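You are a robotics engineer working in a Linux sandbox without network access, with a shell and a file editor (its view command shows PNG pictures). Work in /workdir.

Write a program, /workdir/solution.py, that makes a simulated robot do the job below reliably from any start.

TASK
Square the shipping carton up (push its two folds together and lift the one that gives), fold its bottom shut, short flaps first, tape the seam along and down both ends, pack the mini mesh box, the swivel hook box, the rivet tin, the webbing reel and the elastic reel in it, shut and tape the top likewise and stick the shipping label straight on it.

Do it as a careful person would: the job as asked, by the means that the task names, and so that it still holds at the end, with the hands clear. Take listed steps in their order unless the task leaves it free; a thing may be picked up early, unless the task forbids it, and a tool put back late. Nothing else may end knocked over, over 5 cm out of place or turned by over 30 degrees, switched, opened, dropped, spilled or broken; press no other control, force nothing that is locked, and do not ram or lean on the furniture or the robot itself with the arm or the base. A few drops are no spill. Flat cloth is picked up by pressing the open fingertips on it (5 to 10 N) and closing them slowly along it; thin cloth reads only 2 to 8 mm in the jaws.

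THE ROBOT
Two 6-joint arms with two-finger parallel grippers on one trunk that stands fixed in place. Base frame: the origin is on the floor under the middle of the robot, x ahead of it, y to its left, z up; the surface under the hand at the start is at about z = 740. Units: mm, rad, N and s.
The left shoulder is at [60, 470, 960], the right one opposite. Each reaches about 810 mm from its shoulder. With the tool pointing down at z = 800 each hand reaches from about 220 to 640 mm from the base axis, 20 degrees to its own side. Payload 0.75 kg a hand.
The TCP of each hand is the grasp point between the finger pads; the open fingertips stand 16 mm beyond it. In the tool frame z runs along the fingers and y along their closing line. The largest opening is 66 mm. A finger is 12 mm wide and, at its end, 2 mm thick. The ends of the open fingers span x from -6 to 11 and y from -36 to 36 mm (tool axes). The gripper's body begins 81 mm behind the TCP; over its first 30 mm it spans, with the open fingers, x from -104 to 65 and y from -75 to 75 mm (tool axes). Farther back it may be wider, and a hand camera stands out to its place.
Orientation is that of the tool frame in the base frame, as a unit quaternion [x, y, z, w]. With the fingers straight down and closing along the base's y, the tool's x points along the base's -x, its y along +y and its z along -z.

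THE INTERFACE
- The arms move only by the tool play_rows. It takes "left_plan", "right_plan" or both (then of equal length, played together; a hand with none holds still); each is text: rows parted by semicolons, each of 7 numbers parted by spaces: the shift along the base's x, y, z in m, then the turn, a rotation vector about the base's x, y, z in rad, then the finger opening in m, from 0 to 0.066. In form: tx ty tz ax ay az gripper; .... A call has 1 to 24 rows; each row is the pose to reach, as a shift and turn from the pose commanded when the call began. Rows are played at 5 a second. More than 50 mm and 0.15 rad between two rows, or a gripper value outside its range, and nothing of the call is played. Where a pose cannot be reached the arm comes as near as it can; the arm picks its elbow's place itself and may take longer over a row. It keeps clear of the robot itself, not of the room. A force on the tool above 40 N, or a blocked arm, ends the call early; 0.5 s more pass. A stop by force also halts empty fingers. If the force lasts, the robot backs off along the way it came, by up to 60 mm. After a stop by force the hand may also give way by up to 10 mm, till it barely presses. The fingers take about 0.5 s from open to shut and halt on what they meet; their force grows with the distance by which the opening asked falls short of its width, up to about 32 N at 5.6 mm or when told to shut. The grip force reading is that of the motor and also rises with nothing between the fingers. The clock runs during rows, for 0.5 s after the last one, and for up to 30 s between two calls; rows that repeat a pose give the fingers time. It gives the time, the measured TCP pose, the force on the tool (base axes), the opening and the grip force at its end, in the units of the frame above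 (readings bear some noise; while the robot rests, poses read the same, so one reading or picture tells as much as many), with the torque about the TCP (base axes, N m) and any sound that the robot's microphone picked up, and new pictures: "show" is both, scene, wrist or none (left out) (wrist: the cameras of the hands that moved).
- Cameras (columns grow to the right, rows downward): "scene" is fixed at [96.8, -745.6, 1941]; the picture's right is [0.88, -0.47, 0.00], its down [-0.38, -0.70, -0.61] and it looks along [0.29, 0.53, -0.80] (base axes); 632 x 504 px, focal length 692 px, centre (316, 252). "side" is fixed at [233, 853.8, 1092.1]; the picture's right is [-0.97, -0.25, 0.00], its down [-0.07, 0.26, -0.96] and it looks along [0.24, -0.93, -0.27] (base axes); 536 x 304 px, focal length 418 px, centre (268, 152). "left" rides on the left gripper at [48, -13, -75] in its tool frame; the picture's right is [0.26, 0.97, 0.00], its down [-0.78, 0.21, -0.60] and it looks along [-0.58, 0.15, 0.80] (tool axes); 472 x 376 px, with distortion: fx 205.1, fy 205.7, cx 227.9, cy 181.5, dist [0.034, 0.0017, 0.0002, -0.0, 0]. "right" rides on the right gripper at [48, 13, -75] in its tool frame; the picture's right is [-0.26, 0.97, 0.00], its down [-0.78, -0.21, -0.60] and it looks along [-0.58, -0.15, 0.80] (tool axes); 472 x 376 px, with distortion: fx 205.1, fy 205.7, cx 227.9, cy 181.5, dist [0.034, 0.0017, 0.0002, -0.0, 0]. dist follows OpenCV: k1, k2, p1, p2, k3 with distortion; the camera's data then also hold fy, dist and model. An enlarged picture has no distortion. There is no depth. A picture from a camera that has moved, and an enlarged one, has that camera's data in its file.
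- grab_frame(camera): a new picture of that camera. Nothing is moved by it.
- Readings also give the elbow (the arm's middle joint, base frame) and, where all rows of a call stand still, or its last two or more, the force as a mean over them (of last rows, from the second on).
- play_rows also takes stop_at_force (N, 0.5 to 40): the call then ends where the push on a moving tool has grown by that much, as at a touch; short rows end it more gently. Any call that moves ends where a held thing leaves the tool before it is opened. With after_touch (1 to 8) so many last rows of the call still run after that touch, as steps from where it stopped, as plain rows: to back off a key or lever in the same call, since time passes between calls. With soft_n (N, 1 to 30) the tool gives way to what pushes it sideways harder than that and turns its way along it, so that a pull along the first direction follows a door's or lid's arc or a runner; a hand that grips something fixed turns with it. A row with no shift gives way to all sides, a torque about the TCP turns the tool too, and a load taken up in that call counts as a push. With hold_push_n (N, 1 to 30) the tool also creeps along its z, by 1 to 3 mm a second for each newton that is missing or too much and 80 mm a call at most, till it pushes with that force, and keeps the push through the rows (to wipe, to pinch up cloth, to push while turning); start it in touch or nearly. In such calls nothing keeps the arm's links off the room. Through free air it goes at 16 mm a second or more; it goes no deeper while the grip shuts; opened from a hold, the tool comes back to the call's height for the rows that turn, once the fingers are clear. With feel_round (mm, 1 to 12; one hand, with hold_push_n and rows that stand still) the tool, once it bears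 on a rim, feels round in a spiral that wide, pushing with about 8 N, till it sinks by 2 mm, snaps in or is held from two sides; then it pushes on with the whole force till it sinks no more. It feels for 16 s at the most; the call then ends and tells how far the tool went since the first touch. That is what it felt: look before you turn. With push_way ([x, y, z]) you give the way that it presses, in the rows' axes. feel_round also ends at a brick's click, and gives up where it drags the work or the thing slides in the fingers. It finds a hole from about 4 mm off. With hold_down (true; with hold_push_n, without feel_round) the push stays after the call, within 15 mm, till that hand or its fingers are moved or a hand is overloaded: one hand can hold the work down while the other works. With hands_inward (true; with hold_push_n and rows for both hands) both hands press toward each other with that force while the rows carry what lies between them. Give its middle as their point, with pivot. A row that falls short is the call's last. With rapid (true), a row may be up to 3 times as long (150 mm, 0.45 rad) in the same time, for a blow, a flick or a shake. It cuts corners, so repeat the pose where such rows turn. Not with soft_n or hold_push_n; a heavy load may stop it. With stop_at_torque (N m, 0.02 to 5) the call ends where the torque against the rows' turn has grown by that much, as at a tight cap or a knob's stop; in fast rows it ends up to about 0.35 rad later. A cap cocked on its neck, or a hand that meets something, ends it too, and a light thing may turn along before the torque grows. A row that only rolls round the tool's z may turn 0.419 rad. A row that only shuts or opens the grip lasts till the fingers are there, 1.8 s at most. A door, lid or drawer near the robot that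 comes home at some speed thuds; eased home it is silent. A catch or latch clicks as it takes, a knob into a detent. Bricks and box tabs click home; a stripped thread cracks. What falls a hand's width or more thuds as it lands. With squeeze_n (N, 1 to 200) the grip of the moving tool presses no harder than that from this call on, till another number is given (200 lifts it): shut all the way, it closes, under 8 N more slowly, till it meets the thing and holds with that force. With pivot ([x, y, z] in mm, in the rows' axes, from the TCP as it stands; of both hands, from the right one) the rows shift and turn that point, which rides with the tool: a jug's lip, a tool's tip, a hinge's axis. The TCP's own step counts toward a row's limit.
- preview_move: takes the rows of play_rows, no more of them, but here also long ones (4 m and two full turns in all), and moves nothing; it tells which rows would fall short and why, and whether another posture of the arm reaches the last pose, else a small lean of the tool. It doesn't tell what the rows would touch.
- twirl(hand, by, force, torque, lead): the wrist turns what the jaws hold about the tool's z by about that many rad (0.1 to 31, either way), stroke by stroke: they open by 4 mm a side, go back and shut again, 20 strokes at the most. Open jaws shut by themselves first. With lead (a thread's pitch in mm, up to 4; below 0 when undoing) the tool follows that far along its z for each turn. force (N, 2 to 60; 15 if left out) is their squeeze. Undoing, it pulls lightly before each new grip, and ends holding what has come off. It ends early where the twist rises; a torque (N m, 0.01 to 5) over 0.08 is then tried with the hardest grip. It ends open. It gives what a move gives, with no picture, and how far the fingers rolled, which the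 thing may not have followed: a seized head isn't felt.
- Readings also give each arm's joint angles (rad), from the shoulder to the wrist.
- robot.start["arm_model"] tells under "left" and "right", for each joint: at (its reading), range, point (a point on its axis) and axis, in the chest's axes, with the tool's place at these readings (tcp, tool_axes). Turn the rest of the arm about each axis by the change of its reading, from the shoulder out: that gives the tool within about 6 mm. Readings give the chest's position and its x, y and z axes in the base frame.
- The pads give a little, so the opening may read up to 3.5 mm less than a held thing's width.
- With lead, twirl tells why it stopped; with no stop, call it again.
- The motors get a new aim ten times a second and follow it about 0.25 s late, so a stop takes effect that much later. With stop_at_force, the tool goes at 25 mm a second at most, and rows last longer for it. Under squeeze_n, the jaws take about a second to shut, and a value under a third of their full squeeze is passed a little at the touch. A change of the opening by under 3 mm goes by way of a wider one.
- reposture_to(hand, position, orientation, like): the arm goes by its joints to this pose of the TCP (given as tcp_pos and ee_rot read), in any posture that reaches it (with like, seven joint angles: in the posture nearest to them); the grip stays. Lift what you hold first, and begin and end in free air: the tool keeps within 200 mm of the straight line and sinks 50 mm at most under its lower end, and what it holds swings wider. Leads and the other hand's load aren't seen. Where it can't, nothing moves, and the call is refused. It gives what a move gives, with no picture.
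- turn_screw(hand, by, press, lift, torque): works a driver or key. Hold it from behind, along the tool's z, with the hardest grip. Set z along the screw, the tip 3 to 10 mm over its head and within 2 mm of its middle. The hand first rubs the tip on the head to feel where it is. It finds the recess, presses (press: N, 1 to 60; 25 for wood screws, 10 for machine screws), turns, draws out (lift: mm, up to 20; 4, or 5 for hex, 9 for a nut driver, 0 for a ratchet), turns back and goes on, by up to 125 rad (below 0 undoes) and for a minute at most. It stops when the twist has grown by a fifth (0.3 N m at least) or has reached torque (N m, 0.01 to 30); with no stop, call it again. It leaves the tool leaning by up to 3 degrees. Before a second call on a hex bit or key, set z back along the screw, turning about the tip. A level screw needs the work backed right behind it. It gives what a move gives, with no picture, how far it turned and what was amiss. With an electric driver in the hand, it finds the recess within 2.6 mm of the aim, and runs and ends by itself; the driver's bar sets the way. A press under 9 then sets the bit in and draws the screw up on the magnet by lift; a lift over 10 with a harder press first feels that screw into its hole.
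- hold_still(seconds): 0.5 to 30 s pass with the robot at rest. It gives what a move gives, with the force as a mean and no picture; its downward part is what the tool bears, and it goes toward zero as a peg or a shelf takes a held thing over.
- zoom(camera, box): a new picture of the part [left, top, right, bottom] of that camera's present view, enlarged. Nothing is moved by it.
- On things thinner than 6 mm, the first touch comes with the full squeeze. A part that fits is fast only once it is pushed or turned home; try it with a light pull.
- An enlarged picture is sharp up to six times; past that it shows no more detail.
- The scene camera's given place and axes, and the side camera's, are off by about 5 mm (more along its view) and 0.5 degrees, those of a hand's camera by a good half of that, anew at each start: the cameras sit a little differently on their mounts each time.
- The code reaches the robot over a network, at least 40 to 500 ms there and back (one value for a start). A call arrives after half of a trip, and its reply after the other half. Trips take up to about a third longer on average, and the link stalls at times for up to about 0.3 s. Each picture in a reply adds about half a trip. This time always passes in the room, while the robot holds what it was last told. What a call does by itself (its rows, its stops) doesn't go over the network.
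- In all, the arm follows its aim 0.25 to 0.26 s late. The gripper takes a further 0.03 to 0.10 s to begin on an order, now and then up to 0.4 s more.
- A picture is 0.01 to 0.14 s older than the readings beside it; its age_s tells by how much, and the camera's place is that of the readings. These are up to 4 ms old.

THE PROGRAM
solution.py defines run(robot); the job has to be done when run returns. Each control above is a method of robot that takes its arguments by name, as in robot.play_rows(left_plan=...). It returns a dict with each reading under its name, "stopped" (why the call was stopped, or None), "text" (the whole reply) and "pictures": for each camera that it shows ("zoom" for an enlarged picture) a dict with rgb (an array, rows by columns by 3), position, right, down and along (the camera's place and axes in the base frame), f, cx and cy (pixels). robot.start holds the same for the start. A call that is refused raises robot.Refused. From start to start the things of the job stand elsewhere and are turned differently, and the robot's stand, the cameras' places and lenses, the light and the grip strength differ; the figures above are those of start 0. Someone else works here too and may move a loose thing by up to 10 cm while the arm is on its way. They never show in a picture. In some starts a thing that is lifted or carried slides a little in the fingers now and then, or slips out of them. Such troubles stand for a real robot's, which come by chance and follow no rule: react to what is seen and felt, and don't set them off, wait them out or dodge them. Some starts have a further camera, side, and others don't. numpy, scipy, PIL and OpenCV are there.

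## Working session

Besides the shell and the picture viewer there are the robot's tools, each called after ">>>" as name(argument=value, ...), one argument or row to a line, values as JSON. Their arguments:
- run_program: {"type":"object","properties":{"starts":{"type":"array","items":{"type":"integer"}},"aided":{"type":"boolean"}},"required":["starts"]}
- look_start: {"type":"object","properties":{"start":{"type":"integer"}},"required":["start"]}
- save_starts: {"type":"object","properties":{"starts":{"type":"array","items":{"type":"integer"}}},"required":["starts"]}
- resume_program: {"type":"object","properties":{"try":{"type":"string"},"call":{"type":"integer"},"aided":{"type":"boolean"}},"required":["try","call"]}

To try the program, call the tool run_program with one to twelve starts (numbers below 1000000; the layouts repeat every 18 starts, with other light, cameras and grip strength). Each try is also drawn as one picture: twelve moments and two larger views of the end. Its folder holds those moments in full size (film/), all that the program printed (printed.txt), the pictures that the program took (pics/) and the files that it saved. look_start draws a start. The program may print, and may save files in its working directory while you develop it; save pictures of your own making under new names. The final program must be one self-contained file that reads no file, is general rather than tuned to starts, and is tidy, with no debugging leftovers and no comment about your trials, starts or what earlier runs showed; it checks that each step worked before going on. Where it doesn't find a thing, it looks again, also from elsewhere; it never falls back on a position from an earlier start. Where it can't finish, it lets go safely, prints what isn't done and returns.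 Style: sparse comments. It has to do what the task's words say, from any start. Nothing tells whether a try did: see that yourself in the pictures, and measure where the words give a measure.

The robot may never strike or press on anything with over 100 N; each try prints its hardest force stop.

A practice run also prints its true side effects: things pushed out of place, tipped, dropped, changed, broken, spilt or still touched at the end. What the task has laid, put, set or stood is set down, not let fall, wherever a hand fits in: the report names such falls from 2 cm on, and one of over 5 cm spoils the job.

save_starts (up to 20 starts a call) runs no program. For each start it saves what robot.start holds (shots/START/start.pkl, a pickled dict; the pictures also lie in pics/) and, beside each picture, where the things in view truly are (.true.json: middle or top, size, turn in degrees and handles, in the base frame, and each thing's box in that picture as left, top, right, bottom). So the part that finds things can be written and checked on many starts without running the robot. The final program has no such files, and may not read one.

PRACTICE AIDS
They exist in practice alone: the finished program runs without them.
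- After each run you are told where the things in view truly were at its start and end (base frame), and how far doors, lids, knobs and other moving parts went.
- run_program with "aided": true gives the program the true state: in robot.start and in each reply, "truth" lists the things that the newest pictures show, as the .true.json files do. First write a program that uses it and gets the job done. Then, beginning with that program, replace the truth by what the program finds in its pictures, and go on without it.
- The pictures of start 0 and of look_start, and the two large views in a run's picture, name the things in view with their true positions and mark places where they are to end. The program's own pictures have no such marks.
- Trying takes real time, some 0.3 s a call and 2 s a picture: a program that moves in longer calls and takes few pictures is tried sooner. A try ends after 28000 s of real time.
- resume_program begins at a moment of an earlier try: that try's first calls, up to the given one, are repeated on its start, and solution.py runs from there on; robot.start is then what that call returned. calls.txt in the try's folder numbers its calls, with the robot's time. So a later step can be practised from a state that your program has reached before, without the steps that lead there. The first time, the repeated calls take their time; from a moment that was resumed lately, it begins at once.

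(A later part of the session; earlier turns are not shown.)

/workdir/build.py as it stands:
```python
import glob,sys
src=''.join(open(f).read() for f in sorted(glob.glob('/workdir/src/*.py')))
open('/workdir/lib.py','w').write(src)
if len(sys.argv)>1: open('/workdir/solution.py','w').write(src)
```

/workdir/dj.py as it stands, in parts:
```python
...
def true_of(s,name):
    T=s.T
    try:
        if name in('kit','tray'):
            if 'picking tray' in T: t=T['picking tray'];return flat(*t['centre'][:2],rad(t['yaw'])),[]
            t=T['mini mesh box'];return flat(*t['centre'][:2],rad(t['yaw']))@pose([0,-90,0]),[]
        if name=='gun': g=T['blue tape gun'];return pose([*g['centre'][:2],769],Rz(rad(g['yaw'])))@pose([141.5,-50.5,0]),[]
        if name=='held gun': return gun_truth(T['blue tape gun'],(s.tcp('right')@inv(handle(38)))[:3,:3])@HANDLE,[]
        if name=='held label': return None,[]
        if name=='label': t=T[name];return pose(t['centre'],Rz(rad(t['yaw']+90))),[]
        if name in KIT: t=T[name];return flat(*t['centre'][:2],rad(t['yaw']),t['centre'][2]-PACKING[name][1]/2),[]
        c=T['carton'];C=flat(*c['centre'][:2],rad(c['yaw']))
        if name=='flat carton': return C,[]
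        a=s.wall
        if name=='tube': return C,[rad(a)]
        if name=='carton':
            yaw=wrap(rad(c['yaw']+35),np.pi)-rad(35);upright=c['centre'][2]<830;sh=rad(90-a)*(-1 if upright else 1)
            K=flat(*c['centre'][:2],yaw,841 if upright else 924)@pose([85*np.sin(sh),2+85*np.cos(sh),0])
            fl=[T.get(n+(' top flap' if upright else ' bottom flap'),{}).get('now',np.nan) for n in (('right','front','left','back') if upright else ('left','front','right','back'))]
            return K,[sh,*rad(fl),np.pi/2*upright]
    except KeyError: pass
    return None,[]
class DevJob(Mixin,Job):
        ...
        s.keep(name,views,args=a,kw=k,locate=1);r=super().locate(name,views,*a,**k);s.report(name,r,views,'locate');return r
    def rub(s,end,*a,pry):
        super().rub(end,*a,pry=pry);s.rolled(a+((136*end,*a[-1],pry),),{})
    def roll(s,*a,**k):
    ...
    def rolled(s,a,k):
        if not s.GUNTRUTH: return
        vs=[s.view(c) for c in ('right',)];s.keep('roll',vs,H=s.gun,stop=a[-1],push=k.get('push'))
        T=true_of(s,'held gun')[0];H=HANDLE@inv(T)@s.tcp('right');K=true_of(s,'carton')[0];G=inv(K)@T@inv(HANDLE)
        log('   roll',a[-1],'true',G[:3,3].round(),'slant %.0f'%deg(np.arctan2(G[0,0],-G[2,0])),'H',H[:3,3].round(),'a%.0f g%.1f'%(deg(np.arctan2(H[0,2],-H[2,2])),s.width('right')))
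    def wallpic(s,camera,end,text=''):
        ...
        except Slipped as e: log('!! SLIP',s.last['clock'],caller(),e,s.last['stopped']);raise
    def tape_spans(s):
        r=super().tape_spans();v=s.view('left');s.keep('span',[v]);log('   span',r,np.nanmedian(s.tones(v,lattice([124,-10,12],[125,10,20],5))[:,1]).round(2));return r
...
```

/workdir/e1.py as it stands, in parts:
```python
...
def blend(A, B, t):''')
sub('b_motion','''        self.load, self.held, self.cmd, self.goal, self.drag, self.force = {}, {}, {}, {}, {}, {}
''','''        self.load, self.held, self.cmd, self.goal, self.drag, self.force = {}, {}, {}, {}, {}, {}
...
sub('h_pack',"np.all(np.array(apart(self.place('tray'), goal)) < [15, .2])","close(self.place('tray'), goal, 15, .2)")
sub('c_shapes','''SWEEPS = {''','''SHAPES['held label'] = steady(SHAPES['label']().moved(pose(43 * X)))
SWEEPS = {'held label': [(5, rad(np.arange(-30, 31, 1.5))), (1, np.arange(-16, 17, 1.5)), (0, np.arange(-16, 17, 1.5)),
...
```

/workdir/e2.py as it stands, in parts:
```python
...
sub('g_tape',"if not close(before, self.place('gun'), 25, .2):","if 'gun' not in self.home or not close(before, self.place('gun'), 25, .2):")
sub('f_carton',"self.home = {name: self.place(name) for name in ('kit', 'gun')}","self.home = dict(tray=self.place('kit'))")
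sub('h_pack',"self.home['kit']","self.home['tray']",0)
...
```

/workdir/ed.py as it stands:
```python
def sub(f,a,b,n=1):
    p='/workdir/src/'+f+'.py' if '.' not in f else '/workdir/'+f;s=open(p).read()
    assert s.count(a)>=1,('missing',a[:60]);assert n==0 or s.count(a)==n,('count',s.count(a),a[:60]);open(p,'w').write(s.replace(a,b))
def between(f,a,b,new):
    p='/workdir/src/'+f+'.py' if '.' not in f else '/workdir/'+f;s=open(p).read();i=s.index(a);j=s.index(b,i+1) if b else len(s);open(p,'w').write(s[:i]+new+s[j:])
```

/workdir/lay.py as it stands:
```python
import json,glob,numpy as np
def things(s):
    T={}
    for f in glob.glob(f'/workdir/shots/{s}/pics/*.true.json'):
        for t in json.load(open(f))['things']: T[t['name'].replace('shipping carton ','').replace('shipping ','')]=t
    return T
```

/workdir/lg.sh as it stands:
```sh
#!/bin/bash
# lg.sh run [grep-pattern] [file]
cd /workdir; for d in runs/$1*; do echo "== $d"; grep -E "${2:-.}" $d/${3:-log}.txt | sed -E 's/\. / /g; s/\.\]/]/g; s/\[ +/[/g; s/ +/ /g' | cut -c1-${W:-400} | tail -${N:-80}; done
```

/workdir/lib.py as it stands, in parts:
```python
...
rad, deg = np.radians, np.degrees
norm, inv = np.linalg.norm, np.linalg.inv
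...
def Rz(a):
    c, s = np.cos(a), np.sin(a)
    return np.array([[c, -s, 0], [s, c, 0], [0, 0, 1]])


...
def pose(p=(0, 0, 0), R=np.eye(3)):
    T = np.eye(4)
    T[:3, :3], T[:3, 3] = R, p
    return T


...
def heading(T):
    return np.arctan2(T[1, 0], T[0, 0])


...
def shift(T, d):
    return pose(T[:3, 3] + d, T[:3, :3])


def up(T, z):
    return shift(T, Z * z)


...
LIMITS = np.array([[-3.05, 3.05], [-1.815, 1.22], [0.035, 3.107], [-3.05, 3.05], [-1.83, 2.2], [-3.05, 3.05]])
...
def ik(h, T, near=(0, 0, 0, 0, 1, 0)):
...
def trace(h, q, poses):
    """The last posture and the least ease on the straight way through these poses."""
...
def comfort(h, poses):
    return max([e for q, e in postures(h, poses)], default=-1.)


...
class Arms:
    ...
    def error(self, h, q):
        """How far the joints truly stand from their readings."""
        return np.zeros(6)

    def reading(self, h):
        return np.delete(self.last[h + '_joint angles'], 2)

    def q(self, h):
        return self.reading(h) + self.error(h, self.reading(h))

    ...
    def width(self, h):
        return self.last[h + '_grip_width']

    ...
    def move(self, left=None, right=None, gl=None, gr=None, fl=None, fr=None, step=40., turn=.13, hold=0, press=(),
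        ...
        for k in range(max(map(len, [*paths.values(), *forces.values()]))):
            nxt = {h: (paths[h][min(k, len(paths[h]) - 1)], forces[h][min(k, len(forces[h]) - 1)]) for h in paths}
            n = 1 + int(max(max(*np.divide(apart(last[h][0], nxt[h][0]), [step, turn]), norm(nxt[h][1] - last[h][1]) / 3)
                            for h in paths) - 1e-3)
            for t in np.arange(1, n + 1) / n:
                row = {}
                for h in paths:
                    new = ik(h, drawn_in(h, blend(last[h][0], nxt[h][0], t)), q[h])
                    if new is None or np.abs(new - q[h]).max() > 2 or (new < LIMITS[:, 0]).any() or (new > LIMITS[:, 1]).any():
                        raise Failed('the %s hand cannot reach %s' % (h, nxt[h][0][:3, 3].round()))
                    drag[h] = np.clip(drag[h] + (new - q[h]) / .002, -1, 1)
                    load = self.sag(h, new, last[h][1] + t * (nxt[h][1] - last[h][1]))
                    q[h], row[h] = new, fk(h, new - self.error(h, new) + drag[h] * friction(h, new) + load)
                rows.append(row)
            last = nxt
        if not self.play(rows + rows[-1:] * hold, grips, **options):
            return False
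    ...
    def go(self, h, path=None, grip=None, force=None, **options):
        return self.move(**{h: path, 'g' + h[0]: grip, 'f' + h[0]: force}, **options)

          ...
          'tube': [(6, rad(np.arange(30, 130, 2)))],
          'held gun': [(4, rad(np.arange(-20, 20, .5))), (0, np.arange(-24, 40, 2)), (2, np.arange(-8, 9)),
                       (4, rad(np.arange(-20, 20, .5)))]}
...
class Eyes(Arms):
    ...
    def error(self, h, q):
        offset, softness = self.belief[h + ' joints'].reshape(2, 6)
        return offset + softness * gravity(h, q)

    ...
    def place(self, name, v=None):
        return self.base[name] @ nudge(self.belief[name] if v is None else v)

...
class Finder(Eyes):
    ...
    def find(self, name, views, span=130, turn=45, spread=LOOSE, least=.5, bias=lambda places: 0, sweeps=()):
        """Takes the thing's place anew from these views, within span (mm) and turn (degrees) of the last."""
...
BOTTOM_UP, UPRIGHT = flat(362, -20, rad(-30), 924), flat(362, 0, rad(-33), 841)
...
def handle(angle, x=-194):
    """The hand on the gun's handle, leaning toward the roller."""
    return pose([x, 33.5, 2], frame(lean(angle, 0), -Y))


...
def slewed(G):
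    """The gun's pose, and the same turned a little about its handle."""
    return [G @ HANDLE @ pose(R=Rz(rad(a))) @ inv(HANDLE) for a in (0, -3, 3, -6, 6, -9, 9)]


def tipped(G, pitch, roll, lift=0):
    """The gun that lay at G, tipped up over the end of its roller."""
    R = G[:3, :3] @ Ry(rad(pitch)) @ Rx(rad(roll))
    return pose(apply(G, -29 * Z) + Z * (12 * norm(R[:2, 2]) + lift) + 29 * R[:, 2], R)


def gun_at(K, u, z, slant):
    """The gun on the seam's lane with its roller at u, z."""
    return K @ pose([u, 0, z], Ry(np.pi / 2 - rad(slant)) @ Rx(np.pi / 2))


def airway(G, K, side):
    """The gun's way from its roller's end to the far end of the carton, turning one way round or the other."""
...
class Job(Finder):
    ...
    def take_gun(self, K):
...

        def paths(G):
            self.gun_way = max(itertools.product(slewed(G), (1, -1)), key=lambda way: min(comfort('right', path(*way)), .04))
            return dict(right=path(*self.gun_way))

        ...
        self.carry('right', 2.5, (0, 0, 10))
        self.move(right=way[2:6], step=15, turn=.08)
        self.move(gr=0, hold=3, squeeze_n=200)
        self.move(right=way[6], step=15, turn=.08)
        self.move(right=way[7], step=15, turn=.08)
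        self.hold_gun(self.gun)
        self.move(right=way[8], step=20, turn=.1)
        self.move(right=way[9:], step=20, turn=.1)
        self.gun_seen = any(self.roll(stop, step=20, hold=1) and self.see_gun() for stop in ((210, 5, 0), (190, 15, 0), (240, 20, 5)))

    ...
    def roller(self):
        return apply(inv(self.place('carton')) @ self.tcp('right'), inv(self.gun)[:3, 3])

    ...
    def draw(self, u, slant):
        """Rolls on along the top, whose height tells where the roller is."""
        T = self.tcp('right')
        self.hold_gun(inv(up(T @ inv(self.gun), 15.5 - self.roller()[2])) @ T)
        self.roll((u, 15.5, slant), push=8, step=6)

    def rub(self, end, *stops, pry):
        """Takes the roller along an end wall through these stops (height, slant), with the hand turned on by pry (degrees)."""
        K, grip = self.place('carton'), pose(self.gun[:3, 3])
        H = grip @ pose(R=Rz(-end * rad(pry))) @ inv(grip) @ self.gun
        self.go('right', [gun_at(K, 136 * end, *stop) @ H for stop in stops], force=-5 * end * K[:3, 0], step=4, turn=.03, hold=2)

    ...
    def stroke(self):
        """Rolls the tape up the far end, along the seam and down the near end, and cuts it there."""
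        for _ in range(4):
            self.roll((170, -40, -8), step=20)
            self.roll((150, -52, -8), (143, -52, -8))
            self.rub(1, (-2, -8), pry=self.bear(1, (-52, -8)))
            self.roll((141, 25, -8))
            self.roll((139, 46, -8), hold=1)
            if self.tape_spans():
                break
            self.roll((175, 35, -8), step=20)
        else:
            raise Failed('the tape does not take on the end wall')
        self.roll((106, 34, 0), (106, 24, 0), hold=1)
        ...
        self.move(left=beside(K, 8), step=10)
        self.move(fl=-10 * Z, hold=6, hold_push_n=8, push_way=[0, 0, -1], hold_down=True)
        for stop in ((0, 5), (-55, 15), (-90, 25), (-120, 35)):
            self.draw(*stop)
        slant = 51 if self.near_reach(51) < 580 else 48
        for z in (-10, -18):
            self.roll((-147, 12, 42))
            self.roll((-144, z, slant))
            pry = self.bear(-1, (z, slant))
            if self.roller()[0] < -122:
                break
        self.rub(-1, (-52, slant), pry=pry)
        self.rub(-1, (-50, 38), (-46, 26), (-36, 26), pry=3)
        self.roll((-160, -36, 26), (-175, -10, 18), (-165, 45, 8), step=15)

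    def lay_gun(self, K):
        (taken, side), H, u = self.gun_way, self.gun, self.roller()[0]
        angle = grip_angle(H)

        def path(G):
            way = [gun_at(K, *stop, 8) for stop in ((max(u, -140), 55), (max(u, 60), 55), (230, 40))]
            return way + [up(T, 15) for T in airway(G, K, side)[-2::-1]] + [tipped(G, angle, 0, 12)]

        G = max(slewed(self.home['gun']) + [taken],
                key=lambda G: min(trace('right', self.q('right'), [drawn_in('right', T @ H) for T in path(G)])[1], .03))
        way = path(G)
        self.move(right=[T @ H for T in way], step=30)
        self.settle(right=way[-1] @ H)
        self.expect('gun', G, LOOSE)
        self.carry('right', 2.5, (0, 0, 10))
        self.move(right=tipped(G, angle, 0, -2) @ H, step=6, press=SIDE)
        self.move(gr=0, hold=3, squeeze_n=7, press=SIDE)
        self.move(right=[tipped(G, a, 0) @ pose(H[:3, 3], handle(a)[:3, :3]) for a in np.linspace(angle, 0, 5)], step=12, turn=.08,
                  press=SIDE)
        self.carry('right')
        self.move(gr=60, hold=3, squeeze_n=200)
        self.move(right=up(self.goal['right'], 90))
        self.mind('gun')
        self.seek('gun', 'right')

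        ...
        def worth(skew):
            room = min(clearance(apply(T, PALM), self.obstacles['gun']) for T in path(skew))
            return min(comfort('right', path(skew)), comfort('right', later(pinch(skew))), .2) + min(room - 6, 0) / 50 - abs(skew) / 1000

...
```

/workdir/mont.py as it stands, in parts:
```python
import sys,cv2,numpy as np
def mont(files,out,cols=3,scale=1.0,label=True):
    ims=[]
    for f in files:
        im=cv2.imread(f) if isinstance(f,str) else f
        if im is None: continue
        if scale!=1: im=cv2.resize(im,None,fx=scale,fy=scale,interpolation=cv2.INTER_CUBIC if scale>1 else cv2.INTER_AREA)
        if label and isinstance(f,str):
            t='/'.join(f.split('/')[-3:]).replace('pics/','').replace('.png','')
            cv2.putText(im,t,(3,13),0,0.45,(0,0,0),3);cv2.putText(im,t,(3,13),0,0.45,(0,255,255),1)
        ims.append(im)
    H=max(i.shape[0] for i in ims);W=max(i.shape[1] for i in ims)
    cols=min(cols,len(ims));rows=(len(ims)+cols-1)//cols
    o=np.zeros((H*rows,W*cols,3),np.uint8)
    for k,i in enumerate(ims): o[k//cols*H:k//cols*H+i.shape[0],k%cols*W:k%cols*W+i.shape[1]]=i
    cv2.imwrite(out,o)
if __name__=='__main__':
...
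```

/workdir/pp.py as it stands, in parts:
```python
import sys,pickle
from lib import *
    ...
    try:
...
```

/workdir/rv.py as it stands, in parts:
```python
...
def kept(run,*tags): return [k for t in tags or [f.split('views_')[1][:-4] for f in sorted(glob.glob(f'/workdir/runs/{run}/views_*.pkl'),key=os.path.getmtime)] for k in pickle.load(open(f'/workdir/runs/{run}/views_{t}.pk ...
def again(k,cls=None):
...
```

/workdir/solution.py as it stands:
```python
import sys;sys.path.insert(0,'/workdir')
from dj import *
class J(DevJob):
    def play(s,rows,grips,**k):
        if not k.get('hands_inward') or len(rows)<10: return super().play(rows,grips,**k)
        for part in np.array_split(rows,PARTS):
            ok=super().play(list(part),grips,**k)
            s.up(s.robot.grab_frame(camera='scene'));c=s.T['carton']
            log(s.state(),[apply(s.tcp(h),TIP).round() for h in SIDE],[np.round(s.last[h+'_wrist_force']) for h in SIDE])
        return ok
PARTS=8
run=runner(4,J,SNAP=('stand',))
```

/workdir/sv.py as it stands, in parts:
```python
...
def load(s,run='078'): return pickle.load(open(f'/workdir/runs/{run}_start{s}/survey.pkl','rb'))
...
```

View /workdir/v/a.png

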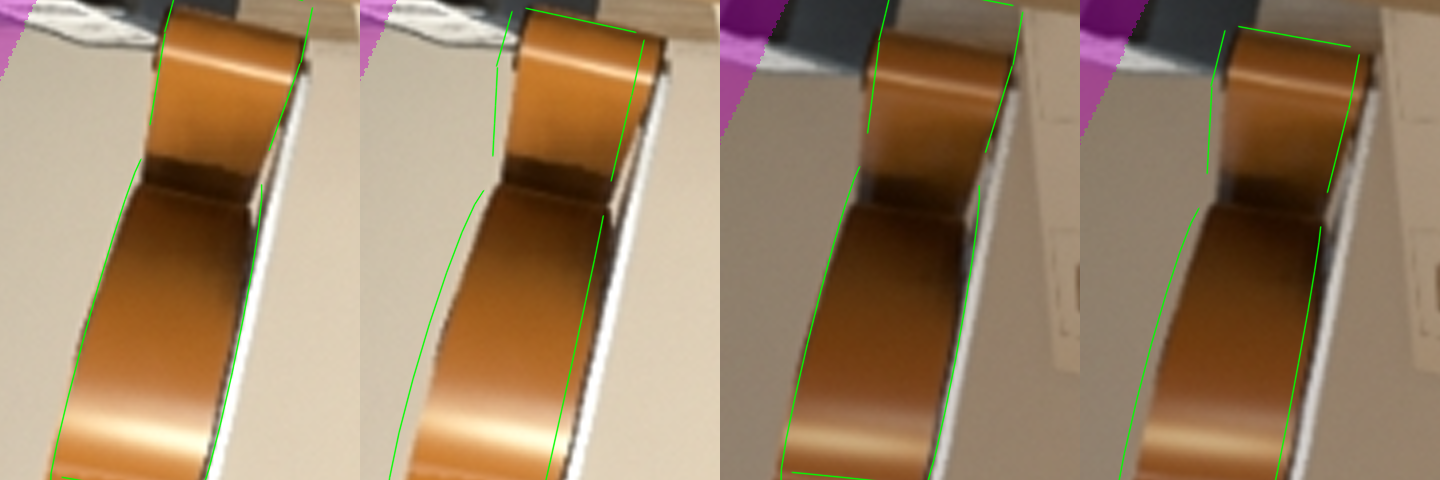

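```bash
cd /workdir; cat > t7.py <<'E'
from ed import *
sub('c_shapes',"(0, np.arange(-24, 40, 2))","(0, np.arange(-20, 23, 2))")
sub('g_tape',"((210, 5, 0), (190, 15, 0), (240, 20, 5))","((205, 28, 0), (185, 15, 0), (230, 20, 5))")
between('g_tape',"    def rub(self","    def tape_spans",'''    def rub(self, end, *stops):
        """Takes the roller along an end wall through these stops (height, slant, how far the hand turns on to press)."""
        K, grip = self.place('carton'), pose(self.gun[:3, 3])
        path = [gun_at(K, 136 * end, z, slant) @ grip @ pose(R=Rz(-end * rad(pry))) @ inv(grip) @ self.gun for z, slant, pry in stops]
        self.go('right', path, force=-5 * end * K[:3, 0], step=4, turn=.03, hold=2)

    def bear(self, end, z, slant):
        """Presses the roller on an end wall till the gun pries the jaws; gives the turn that it takes, or 0 if it slips over."""
        loose = self.width('right')
        for pry in range(4, 15, 2):
            self.rub(end, (z, slant, pry))
            if self.width('right') > loose + 1.2:
                break
            if abs(self.roller()[0]) < 110:
                return 0
        return pry

''')
sub('g_tape',"self.rub(1, (-2, -8), pry=self.bear(1, (-52, -8)))","self.rub(1, (-4, -8, self.bear(1, -52, -8) + 2))")
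sub('g_tape',"""            pry = self.bear(-1, (z, slant))
            if self.roller()[0] < -122:
                break
        self.rub(-1, (-52, slant), pry=pry)
        self.rub(-1, (-50, 38), (-46, 26), (-36, 26), pry=3)
""","""            pry = self.bear(-1, z, slant)
            if pry:
                break
        self.rub(-1, (-50, slant, pry + 2))
        self.rub(-1, (-50, 38, 3), (-46, 26, 3), (-36, 26, 3))
""")
sub('dj.py',"""    def rub(s,end,*a,pry):
        super().rub(end,*a,pry=pry);s.rolled(a+((136*end,*a[-1],pry),),{})""","""    def rub(s,end,*a):
        super().rub(end,*a);s.rolled(a+((136*end,*a[-1]),),{})""")
sub('dj.py',"""G[:3,3].round(),'slant""","""G[:3,3].round(),'bel',s.roller().round(),'slant""")
E
python3 t7.py; python3 build.py; cat > t7.py <<'E'
from pp import *
import glob
for d in sorted(glob.glob('runs/09[23]_*')):
    try: ks=pickle.load(open(d+'/mark_7.pkl','rb'))
    except Exception: continue
E
grep -h -A0 "bear:" runs/092_start{2,5}/trace.txt | cut -c1-100 | head; N=40 W=150 ./lg.sh 092_start2 "roll \(-1[34]|tape near"
```

```text
466.9 bear:1592 r p[ 527 -111 1057] e[-3 -0 -2] r1 F[ 8 -1 -7] g23 | 
468.8 bear:1592 r p[ 526 -110 1061] e[-3  0  2] r1 F[ 2 -4 -3] g23 | 
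--
519.6 bear:1592 r p[ 151  138 1071] e[ 1 -2 -5] r1 F[-4  6 -1] g23 | 
521.6 bear:1592 r p[ 152  138 1072] e[ 2 -2 -4] r1 F[ -2 -10  -7] g23 | 
--
1104.7 bear:1592 r p[ 527 -108  971] e[-3 -1  0] r1 F[ 5 -2 -8] g23 | 
1106.7 bear:1592 r p[ 527 -109  973] e[-2 -1  2] r0 F[-1 -5 -4] g24 | 
--
1157.1 bear:1592 r p[156 138 998] e[ 2 -1  7] r1 F[-4  1  0] g22 | 
== runs/092_start2
 roll (-147, 12, 42) true [-145 0 16] slant 43 H [-210 32 3] a40 g21.6
 roll (-144, -6, 48) true [-143 2 -2] slant 47 H [-209 31 3] a40 g21.6
 roll (-136, -6, 48, 4) true [-136 -5 -15] slant 46 H [-211 32 3] a39 g22.8
 roll (-136, -6, 48, 6) true [-135 -5 -14] slant 46 H [-211 31 3] a39 g23.2
 roll (-136, -52, 48, 6) true [-137 -6 -60] slant 46 H [-210 31 4] a38 g23.6
 roll (-136, -36, 26, 3) true [-144 -7 -38] slant 22 H [-210 32 3] a38 g23.6
 tape near 999 far 999 top 999999987643 009999875433 322223344553 000000003334 [True, True, True]
 roll (-147, 12, 42) true [-148 2 13] slant 42 H [-202 32 3] a35 g21.5
 roll (-144, -6, 48) true [-144 4 -1] slant 48 H [-202 32 3] a36 g21.5
 roll (-136, -6, 48, 4) true [-127 1 10] slant 51 H [-203 32 2] a35 g21.8
 roll (-136, -6, 48, 6) true [-95 5 16] slant 54 H [-203 31 3] a36 g21.8
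 roll (-136, -6, 48, 8) true [-88 4 21] slant 57 H [-203 32 3] a36 g21.8
 roll (-136, -6, 48, 10) true [-84 2 25] slant 59 H [-203 31 3] a36 g21.8
 roll (-136, -6, 48, 12) true [-79 3 31] slant 61 H [-203 32 3] a36 g21.8
 roll (-136, -6, 48, 14) true [-77 2 35] slant 62 H [-203 32 3] a35 g21.8
 roll (-136, -52, 48, 14) true [-67 5 16] slant 68 H [-202 31 3] a36 g21.6
 roll (-136, -36, 26, 3) true [-60 4 15] slant 42 H [-201 34 2] a33 g22.8
 tape near 909 far 999 top 999999986543 009999764333 332233334443 000000004333 [False, True, True]
 roll (-147, 12, 42) true [-140 -4 21] slant 44 H [-199 32 2] a38 g21.6
 roll (-144, -6, 48) true [-138 2 0] slant 49 H [-199 32 2] a39 g21.6
 roll (-136, -6, 48, 4) true [-89 -2 18] slant 56 H [-199 32 1] a38 g21.6
 roll (-136, -6, 48, 6) true [-85 -2 23] slant 58 H [-200 31 2] a38 g21.6
 roll (-136, -6, 48, 8) true [-83 -1 27] slant 59 H [-199 32 2] a38 g21.6
 roll (-136, -6, 48, 10) true [-77 -1 33] slant 61 H [-200 31 2] a39 g21.6
 roll (-136, -6, 48, 12) true [-74 -2 38] slant 63 H [-199 32 2] a38 g21.6
 roll (-136, -6, 48, 14) true [-70 -2 42] slant 65 H [-199 31 2] a38 g21.6
 roll (-136, -52, 48, 14) true [-65 3 17] slant 69 H [-199 31 2] a39 g21.6
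 roll (-136, -36, 26, 3) true [-55 3 16] slant 43 H [-199 33 1] a37 g22.6
 tape near 907 far 999 top 999999986544 009998765433 322233334442 000000004334 [False, True, True]
 roll (-147, 12, 42) true [-146 4 20] slant 44 H [-199 31 4] a41 g21.8
 roll (-144, -6, 48) true [-144 6 1] slant 49 H [-199 32 4] a41 g21.8
 roll (-136, -6, 48, 4) true [-89 6 19] slant 56 H [-199 32 3] a41 g21.8
 roll (-136, -6, 48, 6) true [-90 5 22] slant 57 H [-198 31 4] a41 g21.8
 roll (-136, -6, 48, 8) true [-84 7 27] slant 59 H [-200 32 4] a41 g21.8
 roll (-136, -6, 48, 10) true [-82 5 32] slant 61 H [-199 32 3] a41 g21.8
 roll (-136, -6, 48, 12) true [-77 6 38] slant 63 H [-199 31 4] a41 g21.8
 roll (-136, -6, 48, 14) true [-75 9 44] slant 65 H [-198 31 4] a42 g21.8
 roll (-136, -52, 48, 14) true [-69 9 16] slant 68 H [-198 31 4] a41 g21.8
 roll (-136, -36, 26, 3) true [-61 10 16] slant 42 H [-198 33 3] a40 g22.5
 tape near 909 far 999 top 999999986544 009998865433 322233334443 000000003333 [False, True, True]
```

```bash
cd /workdir; N=9 W=330 ./lg.sh 093_start32; N=5 W=200 ./lg.sh 093_start32 . trace; tail -1 runs/093_start32/calls.txt; python3 pp.py 093_start32 400 460 | tail -8; N=12 W=230 ./lg.sh 093_start34; N=22 W=200 ./lg.sh 093_start34 "take_gun" trace
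```

```text
== runs/093_start32
OFF 380.2 [8] False
OFF 382.1 [7] False
 see_carton:1332 find carton left+right 0.98 at[367 -12] err[-3.5 2.3 0 ] 0.4 v[2 87 24 87 17 -1] true[2 88 23 87 18 0]
 see_carton:1332 find carton left+right 0.98 at[367 -12] err[-3.4 2.2 0 ] 0.3 v[2 87 24 87 17 -0] true[2 88 23 87 18 0]
MARK 6 t 407.8 real 386 cpu 22 BBF=18 C[318 -84 876] y-33 t90 W=88 FBF=23 FTF=2 LBF=88 RBF=87 
 see_carton:1332 find carton right 0.82 at[369 -12] err[-4.3 2.5 0 ] 0.8 v[3 88 90 86 94 0] true[2 90 90 90 90 0]
!! approach:1012 find gun right 0.91 at[590 -304] err[-0.4 9.6 0 ] 1.5
lib.py", line 1536, in seal / lib.py", line 1570, in fetch_gun / lib.py", line 1588, in keeping_gun / lib.py", line 1610, in take_gun / dj.py", line 92, in move / lib.py", line 396, in move / lib.Failed: the right hand cannot reach [397 -336 816] / 
OFF 457.1 [8] False
== runs/093_start32
453.5 approach:1011 r p[487 -319 877] e[0 -1 2] r0 F[8 2 -0] g66 | 
455.6 leave:1976 l p[355 5 933] e[0 0 0] r0 F[4 0 12] g64 | 
457.1 leave:1977 l p[328 14 983] e[-12 -0 -25] r4 F[2 -2 -3] g66 | 
461.6 leave:1976 r p[487 -318 878] e[0 0 0] r0 F[6 2 -2] g66 | 
463.0 leave:1977 r p[489 -318 962] e[2 0 4] r1 F[1 0 -4] g66 | 
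296 469.8 s play_rows
434.9 shut_long:1441  l p[346  -4 953] e[15  1 24] r4 q[ 65  22  88 -27  41  43] w[ 248   62 1115] s475 F[ 3  0 11]| 
436.4 shut_long:1442  r p[ 384 -130 1013] e[ 2  1 -8] r1 q[ 32   9  97  41  60 127] w[ 392 -260 1165] s444 F[ 1  0 -3]| 
445.4 follow:485  r p[ 310 -126 1144] e[ 1  3 -5] r3 q[ 52   7  66   5  95 -12] w[ 296 -169 1339] s538 F[ 1  0 -2]| 
446.4 see_carton:1331  r p[ 308 -126 1141] e[-0  3 -3] r1 q[ 52   5  69   5  91 -12] w[ 290 -175 1334] s529 F[5 6 4]| 
452.5 follow:485  r p[ 483 -327  888] e[-1 -0  5] r2 q[  19   25   88   -2   70 -175] w[ 491 -318 1088] s475 F[1 0 3]| 
453.5 approach:1011  r p[ 486 -325  893] e[ 1 -1 -3] r0 q[  20   24   90   -3   67 -175] w[ 484 -317 1093] s470 F[ 8  2 -0]| 
455.6 leave:1976  l p[344  -5 953] e[-1 -0  0] r0 q[ 65  22  88 -28  42  44] w[ 246   62 1115] s475 F[ 4  0 12]| 
457.1 leave:1977  l p[ 319    5 1003] e[-11   0 -35] r4 q[ 68  17  84 -23  53  40] w[ 226   63 1171] s488 F[ 2 -2 -3]| 
== runs/093_start34
 see_carton:1332 find carton left+right 0.78 at[346 -1] err[2.5 -1 0 ] 0.0 v[-3 -1 -42 0 -45 90] true[-2 -0 -43 0 -43 90]
MARK 10 t 1054.0 real 1061 cpu 36 BTF=-43 C[299 -74 792] y145 t90 W=88 FTF=-43 
 see_carton:1332 find carton left+right 0.87 at[347 1] err[3.1 -0.9 0 ] -0.0 v[-2 85 -43 87 -44 92] true[-2 84 -43 86 -43 90]
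MARK 11 t 1143.0 real 1133 cpu 39 BTF=-43 C[300 -72 792] y145 t90 W=88 FTF=-43 LTF=86 RTF=84 
 see_carton:1332 find carton left+right 0.88 at[348 -0] err[2.4 -1.5 0 ] -0.4 v[-1 84 33 87 15 94] true[-1 84 32 86 16 90]
 see_carton:1332 find carton left+right 0.89 at[348 -0] err[2.3 -1.5 0 ] -0.4 v[-1 84 33 87 15 95] true[-1 84 32 86 16 90]
MARK 12 t 1193.9 real 1171 cpu 41 BTF=16 C[299 -72 792] y145 t90 W=89 FTF=32 LTF=86 RTF=84 
 see_carton:1332 find carton right 0.72 at[348 -0] err[-0.5 0.3 0 ] 0.1 v[-1 83 89 86 92 95] true[-1 90 90 90 89 90]
!! approach:1012 find gun right 0.96 at[607 -469] err[7.8 8.6 0 ] 1.4
!! SLIP 1280.4 <genexpr>:1632 the tape gun has slipped out of the hand None
!! seek:991 find gun right 0.50 at[642 -271] err[38.5 -123 0 ] -20.1
lib.py", line 1536, in seal / lib.py", line 1570, in fetch_gun / lib.py", line 1588, in keeping_gun / lib.py", line 1607, in take_gun / lib.py", line 1010, in approach / lib.py", line 473, in swing / lib.Failed: the right hand can
== runs/093_start34
492.4 take_gun:1611 r p[422 -497 800] e[-1 -0 0] r0 F[1 0 2] g60 | 
494.0 take_gun:1612 r p[420 -497 755] e[-2 -0 1] r0 F[1 1 2] g60 | 
494.9 take_gun:1613 r p[424 -497 756] e[2 -1 1] r0 F[-5 0 1] g60 | 
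495.9 take_gun:1613 r p[424 -496 756] e[1 1 1] r0 F[1 -0 2] g60 | 
500.7 take_gun:1614 r p[422 -495 755] e[-2 1 -0] r0 F[-0 0 4] g22 | 
503.8 take_gun:1625 r p[483 -477 877] e[-0 -1 -3] r1 F[-6 -0 -3] g22 | H[-196 33 3] a37 low731 
505.7 take_gun:1626 r p[483 -476 878] e[0 0 0] r0 F[-8 0 -2] g22 | H[-195 34 4] a37 low731 
507.6 take_gun:1627 r p[507 -465 898] e[1 -1 -4] r0 F[-8 -0 -2] g22 | H[-196 32 4] a37 low719 
509.8 take_gun:1628 r p[520 -454 915] e[-0 2 -2] r1 F[-8 -2 -5] g22 | H[-196 32 5] a38 low711 
512.2 take_gun:1630 r p[473 -463 987] e[1 -2 3] r1 F[7 4 -5] g22 | H[-197 29 1] a38 low773 
519.9 take_gun:1631 r p[568 -125 1104] e[3 2 -4] r3 F[-9 -3 -8] g22 | H[-198 35 -5] a38 low902 
1250.9 take_gun:1610 r p[424 -497 802] e[-1 -2 2] r0 F[6 -0 -3] g60 | 
1251.8 take_gun:1611 r p[424 -495 800] e[-1 1 -0] r0 F[2 1 2] g60 | 
1253.2 take_gun:1612 r p[424 -494 757] e[-1 1 2] r0 F[1 0 2] g60 | 
1254.2 take_gun:1613 r p[425 -496 755] e[1 -0 -0] r0 F[-4 -0 2] g60 | 
1258.9 take_gun:1614 r p[426 -497 754] e[2 -1 -1] r0 F[0 -0 2] g22 | 
1262.1 take_gun:1625 r p[487 -474 876] e[2 -1 -4] r0 F[-8 1 -2] g22 | H[-192 33 2] a37 low733 
1264.0 take_gun:1626 r p[487 -474 876] e[0 0 0] r0 F[-5 0 -3] g22 | H[-193 33 2] a37 low733 
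1265.9 take_gun:1627 r p[507 -459 900] e[0 2 -2] r1 F[-8 -1 -5] g22 | H[-193 33 2] a39 low723 
1268.1 take_gun:1628 r p[522 -453 916] e[0 -0 -1] r1 F[-9 -2 -4] g22 | H[-195 31 2] a39 low715 
1270.4 take_gun:1630 r p[476 -459 988] e[3 -1 4] r1 F[8 4 -4] g22 | H[-195 29 -0] a38 low776 
1278.2 take_gun:1631 r p[545 -124 1106] e[3 1 -3] r2 F[-7 -3 -7] g22 | H[-198 35 -6] a38 low903 
```

```bash
cd /workdir; ls runs/093_start34 | head -50; ls runs/093_start34/pics | tail -4; cat > t7.py <<'E'
from rv import *
from mont import mont
ks=kept('093_start34','x');k=ks[-1];print([(k['name'],k['at']) for k in ks],k['T']['blue tape gun'])
b,vs=again(k);b.find('gun',vs,span=200,turn=180);a=draw(b,vs[0],['gun'],1)
f=sorted(glob.glob('runs/093_start34/film/*'))
print(f)
mont([a[...,::-1],f[-1],f[-2]],'v/a.png',3,1)
E
python3 t7.py
```

```text
calls.txt
film
film.png
log.txt
mark_1.pkl
mark_10.pkl
mark_11.pkl
mark_12.pkl
mark_2.pkl
mark_3.pkl
mark_4.pkl
mark_5.pkl
mark_6.pkl
mark_7.pkl
mark_8.pkl
mark_9.pkl
pics
plays.pkl
printed.txt
solution.py
trace.txt
views_1.pkl
views_10.pkl
views_11.pkl
views_12.pkl
views_2.pkl
views_3.pkl
views_4.pkl
views_5.pkl
views_6.pkl
views_7.pkl
views_8.pkl
views_9.pkl
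views_x.pkl
854_right.json
854_right.png
859_right.json
859_right.png
[('carton', 'see_carton:1332'), ('gun', 'approach:1012'), ('gun', 'seek:991')] {'name': 'blue tape gun', 'centre': [553.0, -150.0, 1064.0], 'size': [307.0, 125.0, 58.0], 'yaw': -34.0, 'tilt': 90, 'foot_top_z': [903.0, 1225.0], 'handles': [[528.0, -134.0, 1154.0]]}
['runs/093_start34/film/00_0s.png', 'runs/093_start34/film/01_455s.png', 'runs/093_start34/film/02_693s.png', 'runs/093_start34/film/03_758s.png', 'runs/093_start34/film/04_1051s.png', 'runs/093_start34/film/05_1088s.png', 'runs/093_start34/film/06_1104s.png', 'runs/093_start34/film/07_1126s.png', 'runs/093_start34/film/08_1164s.png', 'runs/093_start34/film/09_1212s.png', 'runs/093_start34/film/10_1222s.png', 'runs/093_start34/film/11_1299s.png']
```

View /workdir/v/a.png

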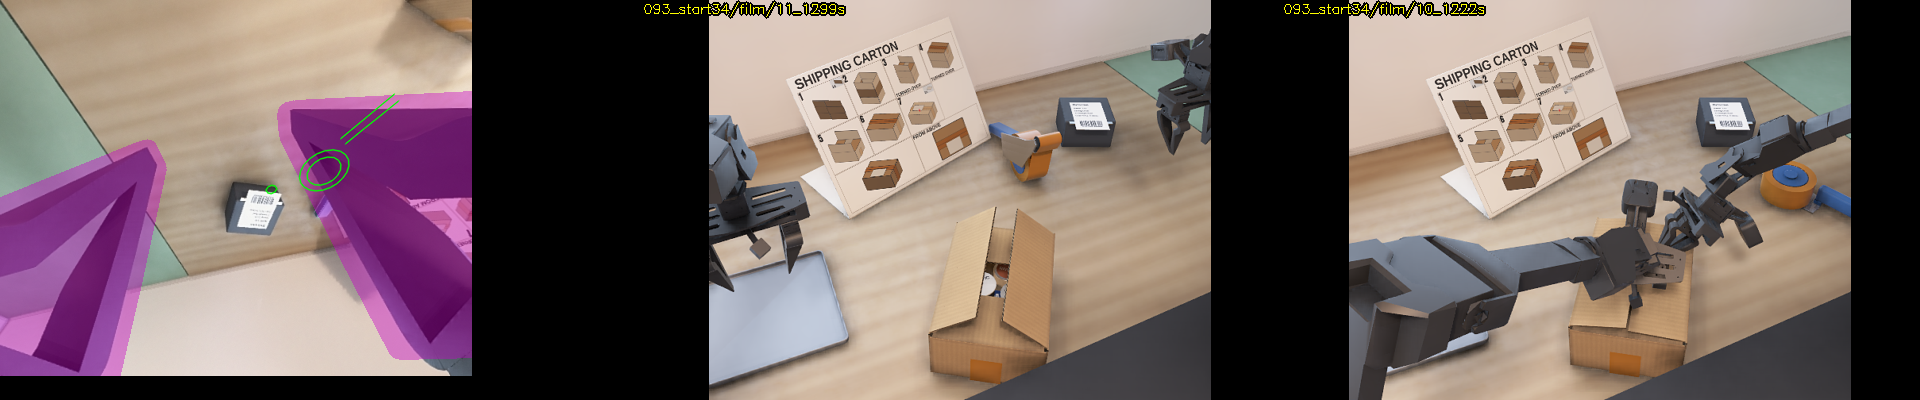

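```bash
cd /workdir; grep -l SLIP runs/*/log.txt; cat > t7.py <<'E'
from rv import *
from lay import *
def path(G,side,K=BOTTOM_UP):
    return ([shift(up(G @ handle(0), 120), 90 * G[:3, 0])] + [tipped(G, a, 0) @ handle(.9 * a) for a in range(0, 41, 10)]
                    + [T @ handle(36) for T in airway(G, K, side)])
ks=kept('093_start32','x');k=ks[-1];b,vs=again(k);G0=b.place('gun');b.find('gun',vs);G1=b.place('gun');print(deg(b.error('right',b.reading('right'))))
for G in (G0,G1,k['true'][0]):
    print(G[:3,3],deg(heading(G)),[[round(comfort('right',path(S,s)),2) for S in slewed(G)] for s in (1,-1)])
for s in (1,-1):
  for S in slewed(G1)[-2:]:
    print(s,[[int(deg(ik('right',T)[5])) for T in path(S,s)]])
E
python3 t7.py 2>&1 | sed 's/np.float64//g'; cat dry.py
```

```text
runs/093_start34/log.txt
[-0.2 -0.2  0.2  2.3 -0.4  2.3]
[ 589.2 -297.7  769. ] 20.904013070869784 [[(-0.08), (-0.04), -1.0, (0.0), -1.0, (0.04), -1.0], [-1.0, -1.0, (-0.06), -1.0, (-0.02), -1.0, (0.02)]]
[ 589.8 -294.8  769. ] 22.451408013391596 [[-1.0, (-0.07), -1.0, (-0.03), -1.0, (0.01), -1.0], [(-0.08), -1.0, (-0.04), -1.0, (0.0), -1.0, (0.04)]]
[ 590.2 -304.4  769. ] 21.0 [[-1.0, (-0.06), -1.0, (-0.01), -1.0, (0.02), -1.0], [(-0.09), -1.0, (-0.05), -1.0, (-0.01), -1.0, (0.03)]]
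1 [[-173, -172, -172, -173, -173, -173, -171, -155, -137, -50]]
Traceback (most recent call last):
  File "/workdir/t7.py", line 11, in <module>
    print(s,[[int(deg(ik('right',T)[5])) for T in path(S,s)]])
                      ~~~~~~~~~~~~~^^^
TypeError: 'NoneType' object is not subscriptable
"""dry run of the job on an ideal robot with things at their true places: python3 dry.py starts..."""
import sys,os,pickle
os.environ['NOBUILD']='1';os.system('python3 /workdir/build.py')
import mock,lay
from lib import *
import lib,traceback
GUN={0:(421,-444,-5),9:(434,-308,16),12:(410,-294,0),3:(455,-468,28),5:(356,-420,-26)}
OFF=eval(os.environ.get('OFF','[]'))
if os.environ.get('BENCH'): x,y,a=eval(os.environ['BENCH']);lib.BOTTOM_UP[:]=flat(x,y,rad(a),924)
class Dry(Job):
    def sight_fingers(s,*a): pass
    def view(s,c,p=None): return None
    def locate(s,*a,**k): return True
    def width(s,h): return s.fake.get(h,super().width(h))
    fake={}
    def find(s,name,views,*a,**k):
        if name in s.first: s.expect(name,s.first.pop(name),LOOSE)
        s.mind(name);return True
    def take_gun(s,K): s.fake['right']=21;super().take_gun(K);print('  reach',round(s.near_reach(48)),end='')
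    def lay_gun(s,K): super().lay_gun(K);s.fake.clear()
    def transfer(s,n): s.fake['left']=PACKING[n][0];super().transfer(n);s.fake.clear()
    def see_label(s,L): super().see_label(L);return np.eye(4)
    def see_gun(s): return True
    def tape_spans(s): return True
    def contrast(s,v,P): return np.ones(len(P))
    def centre_carton(s):
        T=s.bench;s.n=getattr(s,'n',0)+1
        if OFF: s.expect('carton',T@flat(*np.multiply(OFF[s.n%len(OFF)],[1,1,rad(1)]),0),LOOSE+[8]*6,s.belief['carton'][6:])
        return super().centre_carton()
    def take_label(s,l): return super().take_label(l)
    def feel(s,poses,depth=7): super().feel(poses,depth);return {h:0 for h in poses}
ST={}
def warn(s,w):
    f=[x for x in traceback.extract_stack() if x.filename.endswith('lib.py') and x.name not in('go','move','clasp','settle','feel','play','roll')][-1]
    for h in SIDE:
        if w.get(h[0]+'st',0)>572 and f.name!='follow': ST[h[0],f.name,f.lineno]=max(ST.get((h[0],f.name,f.lineno),0),round(w[h[0]+'st']))
    w={k:v for k,v in w.items() if k[1:]!='st'}
    w={k:round(v) for k,v in w.items() if v<(-40 if 'low' in k else 14 if 'ease' not in k else 6)}
    if w:
        f=[x for x in traceback.extract_stack() if x.filename.endswith('lib.py') and x.name not in('go','move','clasp','settle','feel','play')]
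        print('  !',*['%s:%d'%(x.name,x.lineno) for x in f[-2:]],w,*[s.q[h].round(2).tolist() for h in SIDE if h[0]+'ease' in w])
mock.Mock.warn=warn;mock.TRUTH=[]
def dry(S,cls=Dry,only=None):
    T=lay.things(S);st=pickle.load(open(f'/workdir/shots/{S}/start.pkl','rb'));r=mock.Mock(st);b=cls(r);F=lambda t,z=TABLE:flat(*t['centre'][:2],rad(t['yaw']),z)
    g=GUN.get(S,list(GUN.values())[S%5])
    b.first={'kit':F(T['mini mesh box'])@pose([0,-90,0]),'flat carton':F(T['carton']),'label':F(T['label'],815)@pose(R=Rz(np.pi/2)),'gun':flat(*g[:2],rad(g[2]),769)@pose([141.5,-50.5,0])}
    for what,step in b.steps():
        try: step()
        except Failed as e: print(S,what,'FAILED',e,[x.lineno for x in traceback.extract_tb(e.__traceback__)]);break
    [b.leave(h) for h in SIDE];print('  stretch',ST);ST.clear()
    print(S,'t',round(r.t),'calls',r._n,'tray',(b.place('tray')-b.home['tray'])[:2,3].round() if 'tray' in b.base else '')
if __name__=='__main__':
    for S in sys.argv[1:]: dry(int(S))
```

```bash
cd /workdir; cat > t7.py <<'E'
from ed import *
sub('f_carton',"for a in (0, -3, 3, -6, 6, -9, 9)]","for a in (0, -4, 4, -8, 8, -12, 12, -15, 15)]")
sub('g_tape',"""            self.gun_way = max(itertools.product(slewed(G), (1, -1)), key=lambda way: min(comfort('right', path(*way)), .04))
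""","""            self.gun_way = max(itertools.product(slewed(G), (1, -1)), key=lambda way: worth(path(*way)))
""")
sub('g_tape',"""        def paths(G):
            self.gun_way""","""        def worth(way):
            return min(comfort('right', way), .08) + .04 * (trace('right', self.q('right'), way)[1] > 0)

        def paths(G):
            self.gun_way""")
sub('g_tape',"for T in path(G)])[1], .03))","for T in path(G)])[1], .06))")
sub('b_motion',"""if new is None or np.abs(new - q[h]).max() > 2 or (new < LIMITS[:, 0]).any() or (new > LIMITS[:, 1]).any():""","""if new is None or np.abs(new - q[h]).max() > 2 or np.abs(new - np.clip(new, *LIMITS.T)).max() > .05:""")
E
python3 t7.py; python3 build.py; cat > t7.py <<'E'
from rv import *
G={}
for f in sorted(glob.glob('runs/*/views_1.pkl')):
    L=int(f.split('start')[1].split('/')[0])%18
    if L in G: continue
    for k in pickle.load(open(f,'rb')):
        g=k['T'].get('blue tape gun')
        if g: G[L]=(int(g['centre'][0]),int(g['centre'][1]),int(g['yaw']));break
print(dict(sorted(G.items())))
E
python3 t7.py
```

```text
{0: (421, -444, -5), 1: (441, -306, 10), 2: (414, -403, 16), 3: (433, -398, 6), 4: (423, -380, 0), 5: (489, -374, -19), 6: (425, -307, -5), 7: (469, -350, -5), 8: (401, -287, 28), 9: (434, -308, 16), 10: (356, -295, -18), 11: (410, -334, 19), 12: (410, -294, 0), 13: (433, -377, -5), 14: (440, -308, 21), 15: (407, -241, 2), 16: (455, -468, 19), 17: (366, -337, -26)}
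```

```bash
cd /workdir; python3 - <<'E'
from ed import *
between('dry.py',"GUN={","OFF=","GUN={0: (421, -444, -5), 1: (441, -306, 10), 2: (414, -403, 16), 3: (433, -398, 6), 4: (423, -380, 0), 5: (489, -374, -19), 6: (425, -307, -5), 7: (469, -350, -5), 8: (401, -287, 28), 9: (434, -308, 16), 10: (356, -295, -18), 11: (410, -334, 19), 12: (410, -294, 0), 13: (433, -377, -5), 14: (440, -308, 21), 15: (407, -241, 2), 16: (455, -468, 19), 17: (366, -337, -26)}\n")
E
ls shots | tr '\n' ' '; (timeout 560 python3 dry.py 14 8 11 15 17 1 > v/d1.txt 2>&1 &  sleep 2; timeout 560 python3 dry.py 2 10 16 5 0 7 > v/d2.txt 2>&1; wait); grep -hv rplat v/d1.txt v/d2.txt | cut -c1-330
```

```text
0 1 10 11 12 13 14 15 16 17 18 2 3 31 34 4 49 5 6 7 8 9   stretch {('r', 'crack_short', 1381): 574, ('r', 'crack_short', 1386): 578, ('r', 'swing', 469): 574, ('r', 'fold_short', 1361): 573, ('r', 'fold_short', 1364): 576, ('r', 'look', 958): 576, ('r', 'take_gun', 1644): 580, ('r', 'take_gun', 1646): 575, ('r', 'lay_gun', 1751): 585, ('r', 'label', 1934): 582}
14 t 1224 calls 530 tray [0. 0.]
  reach 535  ! keeping_gun:1601 lay_gun:1751 {'rease': 4} [0.34, 0.53, 1.59, 0.0, 0.99, -3.02]
  ! keeping_gun:1601 lay_gun:1752 {'rease': 5} [0.34, 0.53, 1.57, -0.0, 1.05, -3.03]
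  ! keeping_gun:1601 lay_gun:1755 {'rease': 5} [0.34, 0.56, 1.58, -0.0, 1.01, -3.03]
  ! keeping_gun:1601 lay_gun:1756 {'rease': 5} [0.34, 0.56, 1.58, -0.0, 1.01, -3.03]
  ! keeping_gun:1601 lay_gun:1757 {'rease': 5} [0.35, 0.59, 1.77, -0.0, 0.79, -3.02]
  stretch {('r', 'crack_short', 1381): 574, ('r', 'crack_short', 1386): 578, ('r', 'swing', 469): 574, ('r', 'fold_short', 1361): 573, ('r', 'fold_short', 1364): 576, ('r', 'look', 958): 576, ('r', 'lay_gun', 1751): 572}
8 t 1193 calls 521 tray [0. 0.]
  ! keeping_gun:1601 lay_gun:1751 {'rease': 5} [0.2, 0.51, 1.65, 0.0, 0.94, -3.01]
  stretch {('r', 'crack_short', 1381): 574, ('r', 'crack_short', 1386): 578, ('r', 'swing', 469): 574, ('r', 'fold_short', 1361): 573, ('r', 'fold_short', 1364): 576, ('r', 'look', 958): 576}
11 t 1204 calls 523 tray [0. 0.]
  stretch {('r', 'crack_short', 1381): 574, ('r', 'crack_short', 1386): 578, ('r', 'swing', 469): 574, ('r', 'fold_short', 1361): 573, ('r', 'fold_short', 1364): 576, ('r', 'look', 958): 576, ('l', 'slide', 1196): 572}
15 t 1193 calls 522 tray [0. 0.]
  stretch {('r', 'crack_short', 1381): 574, ('r', 'crack_short', 1386): 578, ('r', 'swing', 469): 574, ('r', 'fold_short', 1361): 573, ('r', 'fold_short', 1364): 576, ('r', 'look', 958): 576}
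17 t 1194 calls 523 tray [0. 0.]
  stretch {('r', 'crack_short', 1381): 574, ('r', 'crack_short', 1386): 578, ('r', 'swing', 469): 574, ('r', 'fold_short', 1361): 573, ('r', 'fold_short', 1364): 576, ('r', 'look', 958): 576, ('r', 'take_gun', 1644): 577, ('r', 'lay_gun', 1751): 585}
1 t 1184 calls 522 tray [0. 0.]
  stretch {('r', 'crack_short', 1381): 574, ('r', 'crack_short', 1386): 578, ('r', 'swing', 469): 574, ('r', 'fold_short', 1361): 573, ('r', 'fold_short', 1364): 576, ('r', 'look', 958): 576}
2 t 1215 calls 524 tray [0. 0.]
  stretch {('r', 'crack_short', 1381): 574, ('r', 'crack_short', 1386): 578, ('r', 'swing', 469): 574, ('r', 'fold_short', 1361): 573, ('r', 'fold_short', 1364): 576, ('r', 'look', 958): 576}
10 t 1196 calls 521 tray [0. 0.]
  stretch {('r', 'crack_short', 1381): 574, ('r', 'crack_short', 1386): 578, ('r', 'swing', 469): 574, ('r', 'fold_short', 1361): 573, ('r', 'fold_short', 1364): 576, ('r', 'look', 958): 576}
16 t 1216 calls 526 tray [0. 0.]
  stretch {('r', 'crack_short', 1381): 574, ('r', 'crack_short', 1386): 578, ('r', 'swing', 469): 574, ('r', 'fold_short', 1361): 573, ('r', 'fold_short', 1364): 576, ('r', 'look', 958): 576, ('r', 'lay_gun', 1751): 576}
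5 t 1189 calls 521 tray [0. 0.]
  stretch {('r', 'crack_short', 1381): 574, ('r', 'crack_short', 1386): 578, ('r', 'swing', 469): 574, ('r', 'fold_short', 1361): 573, ('r', 'fold_short', 1364): 576, ('r', 'look', 958): 576}
0 t 1209 calls 522 tray [0. 0.]
  stretch {('r', 'crack_short', 1381): 574, ('r', 'crack_short', 1386): 578, ('r', 'swing', 469): 574, ('r', 'fold_short', 1361): 573, ('r', 'fold_short', 1364): 576, ('r', 'look', 958): 576, ('r', 'take_gun', 1644): 577, ('r', 'lay_gun', 1751): 586}
7 t 1129 calls 492 tray [0. 0.]
```

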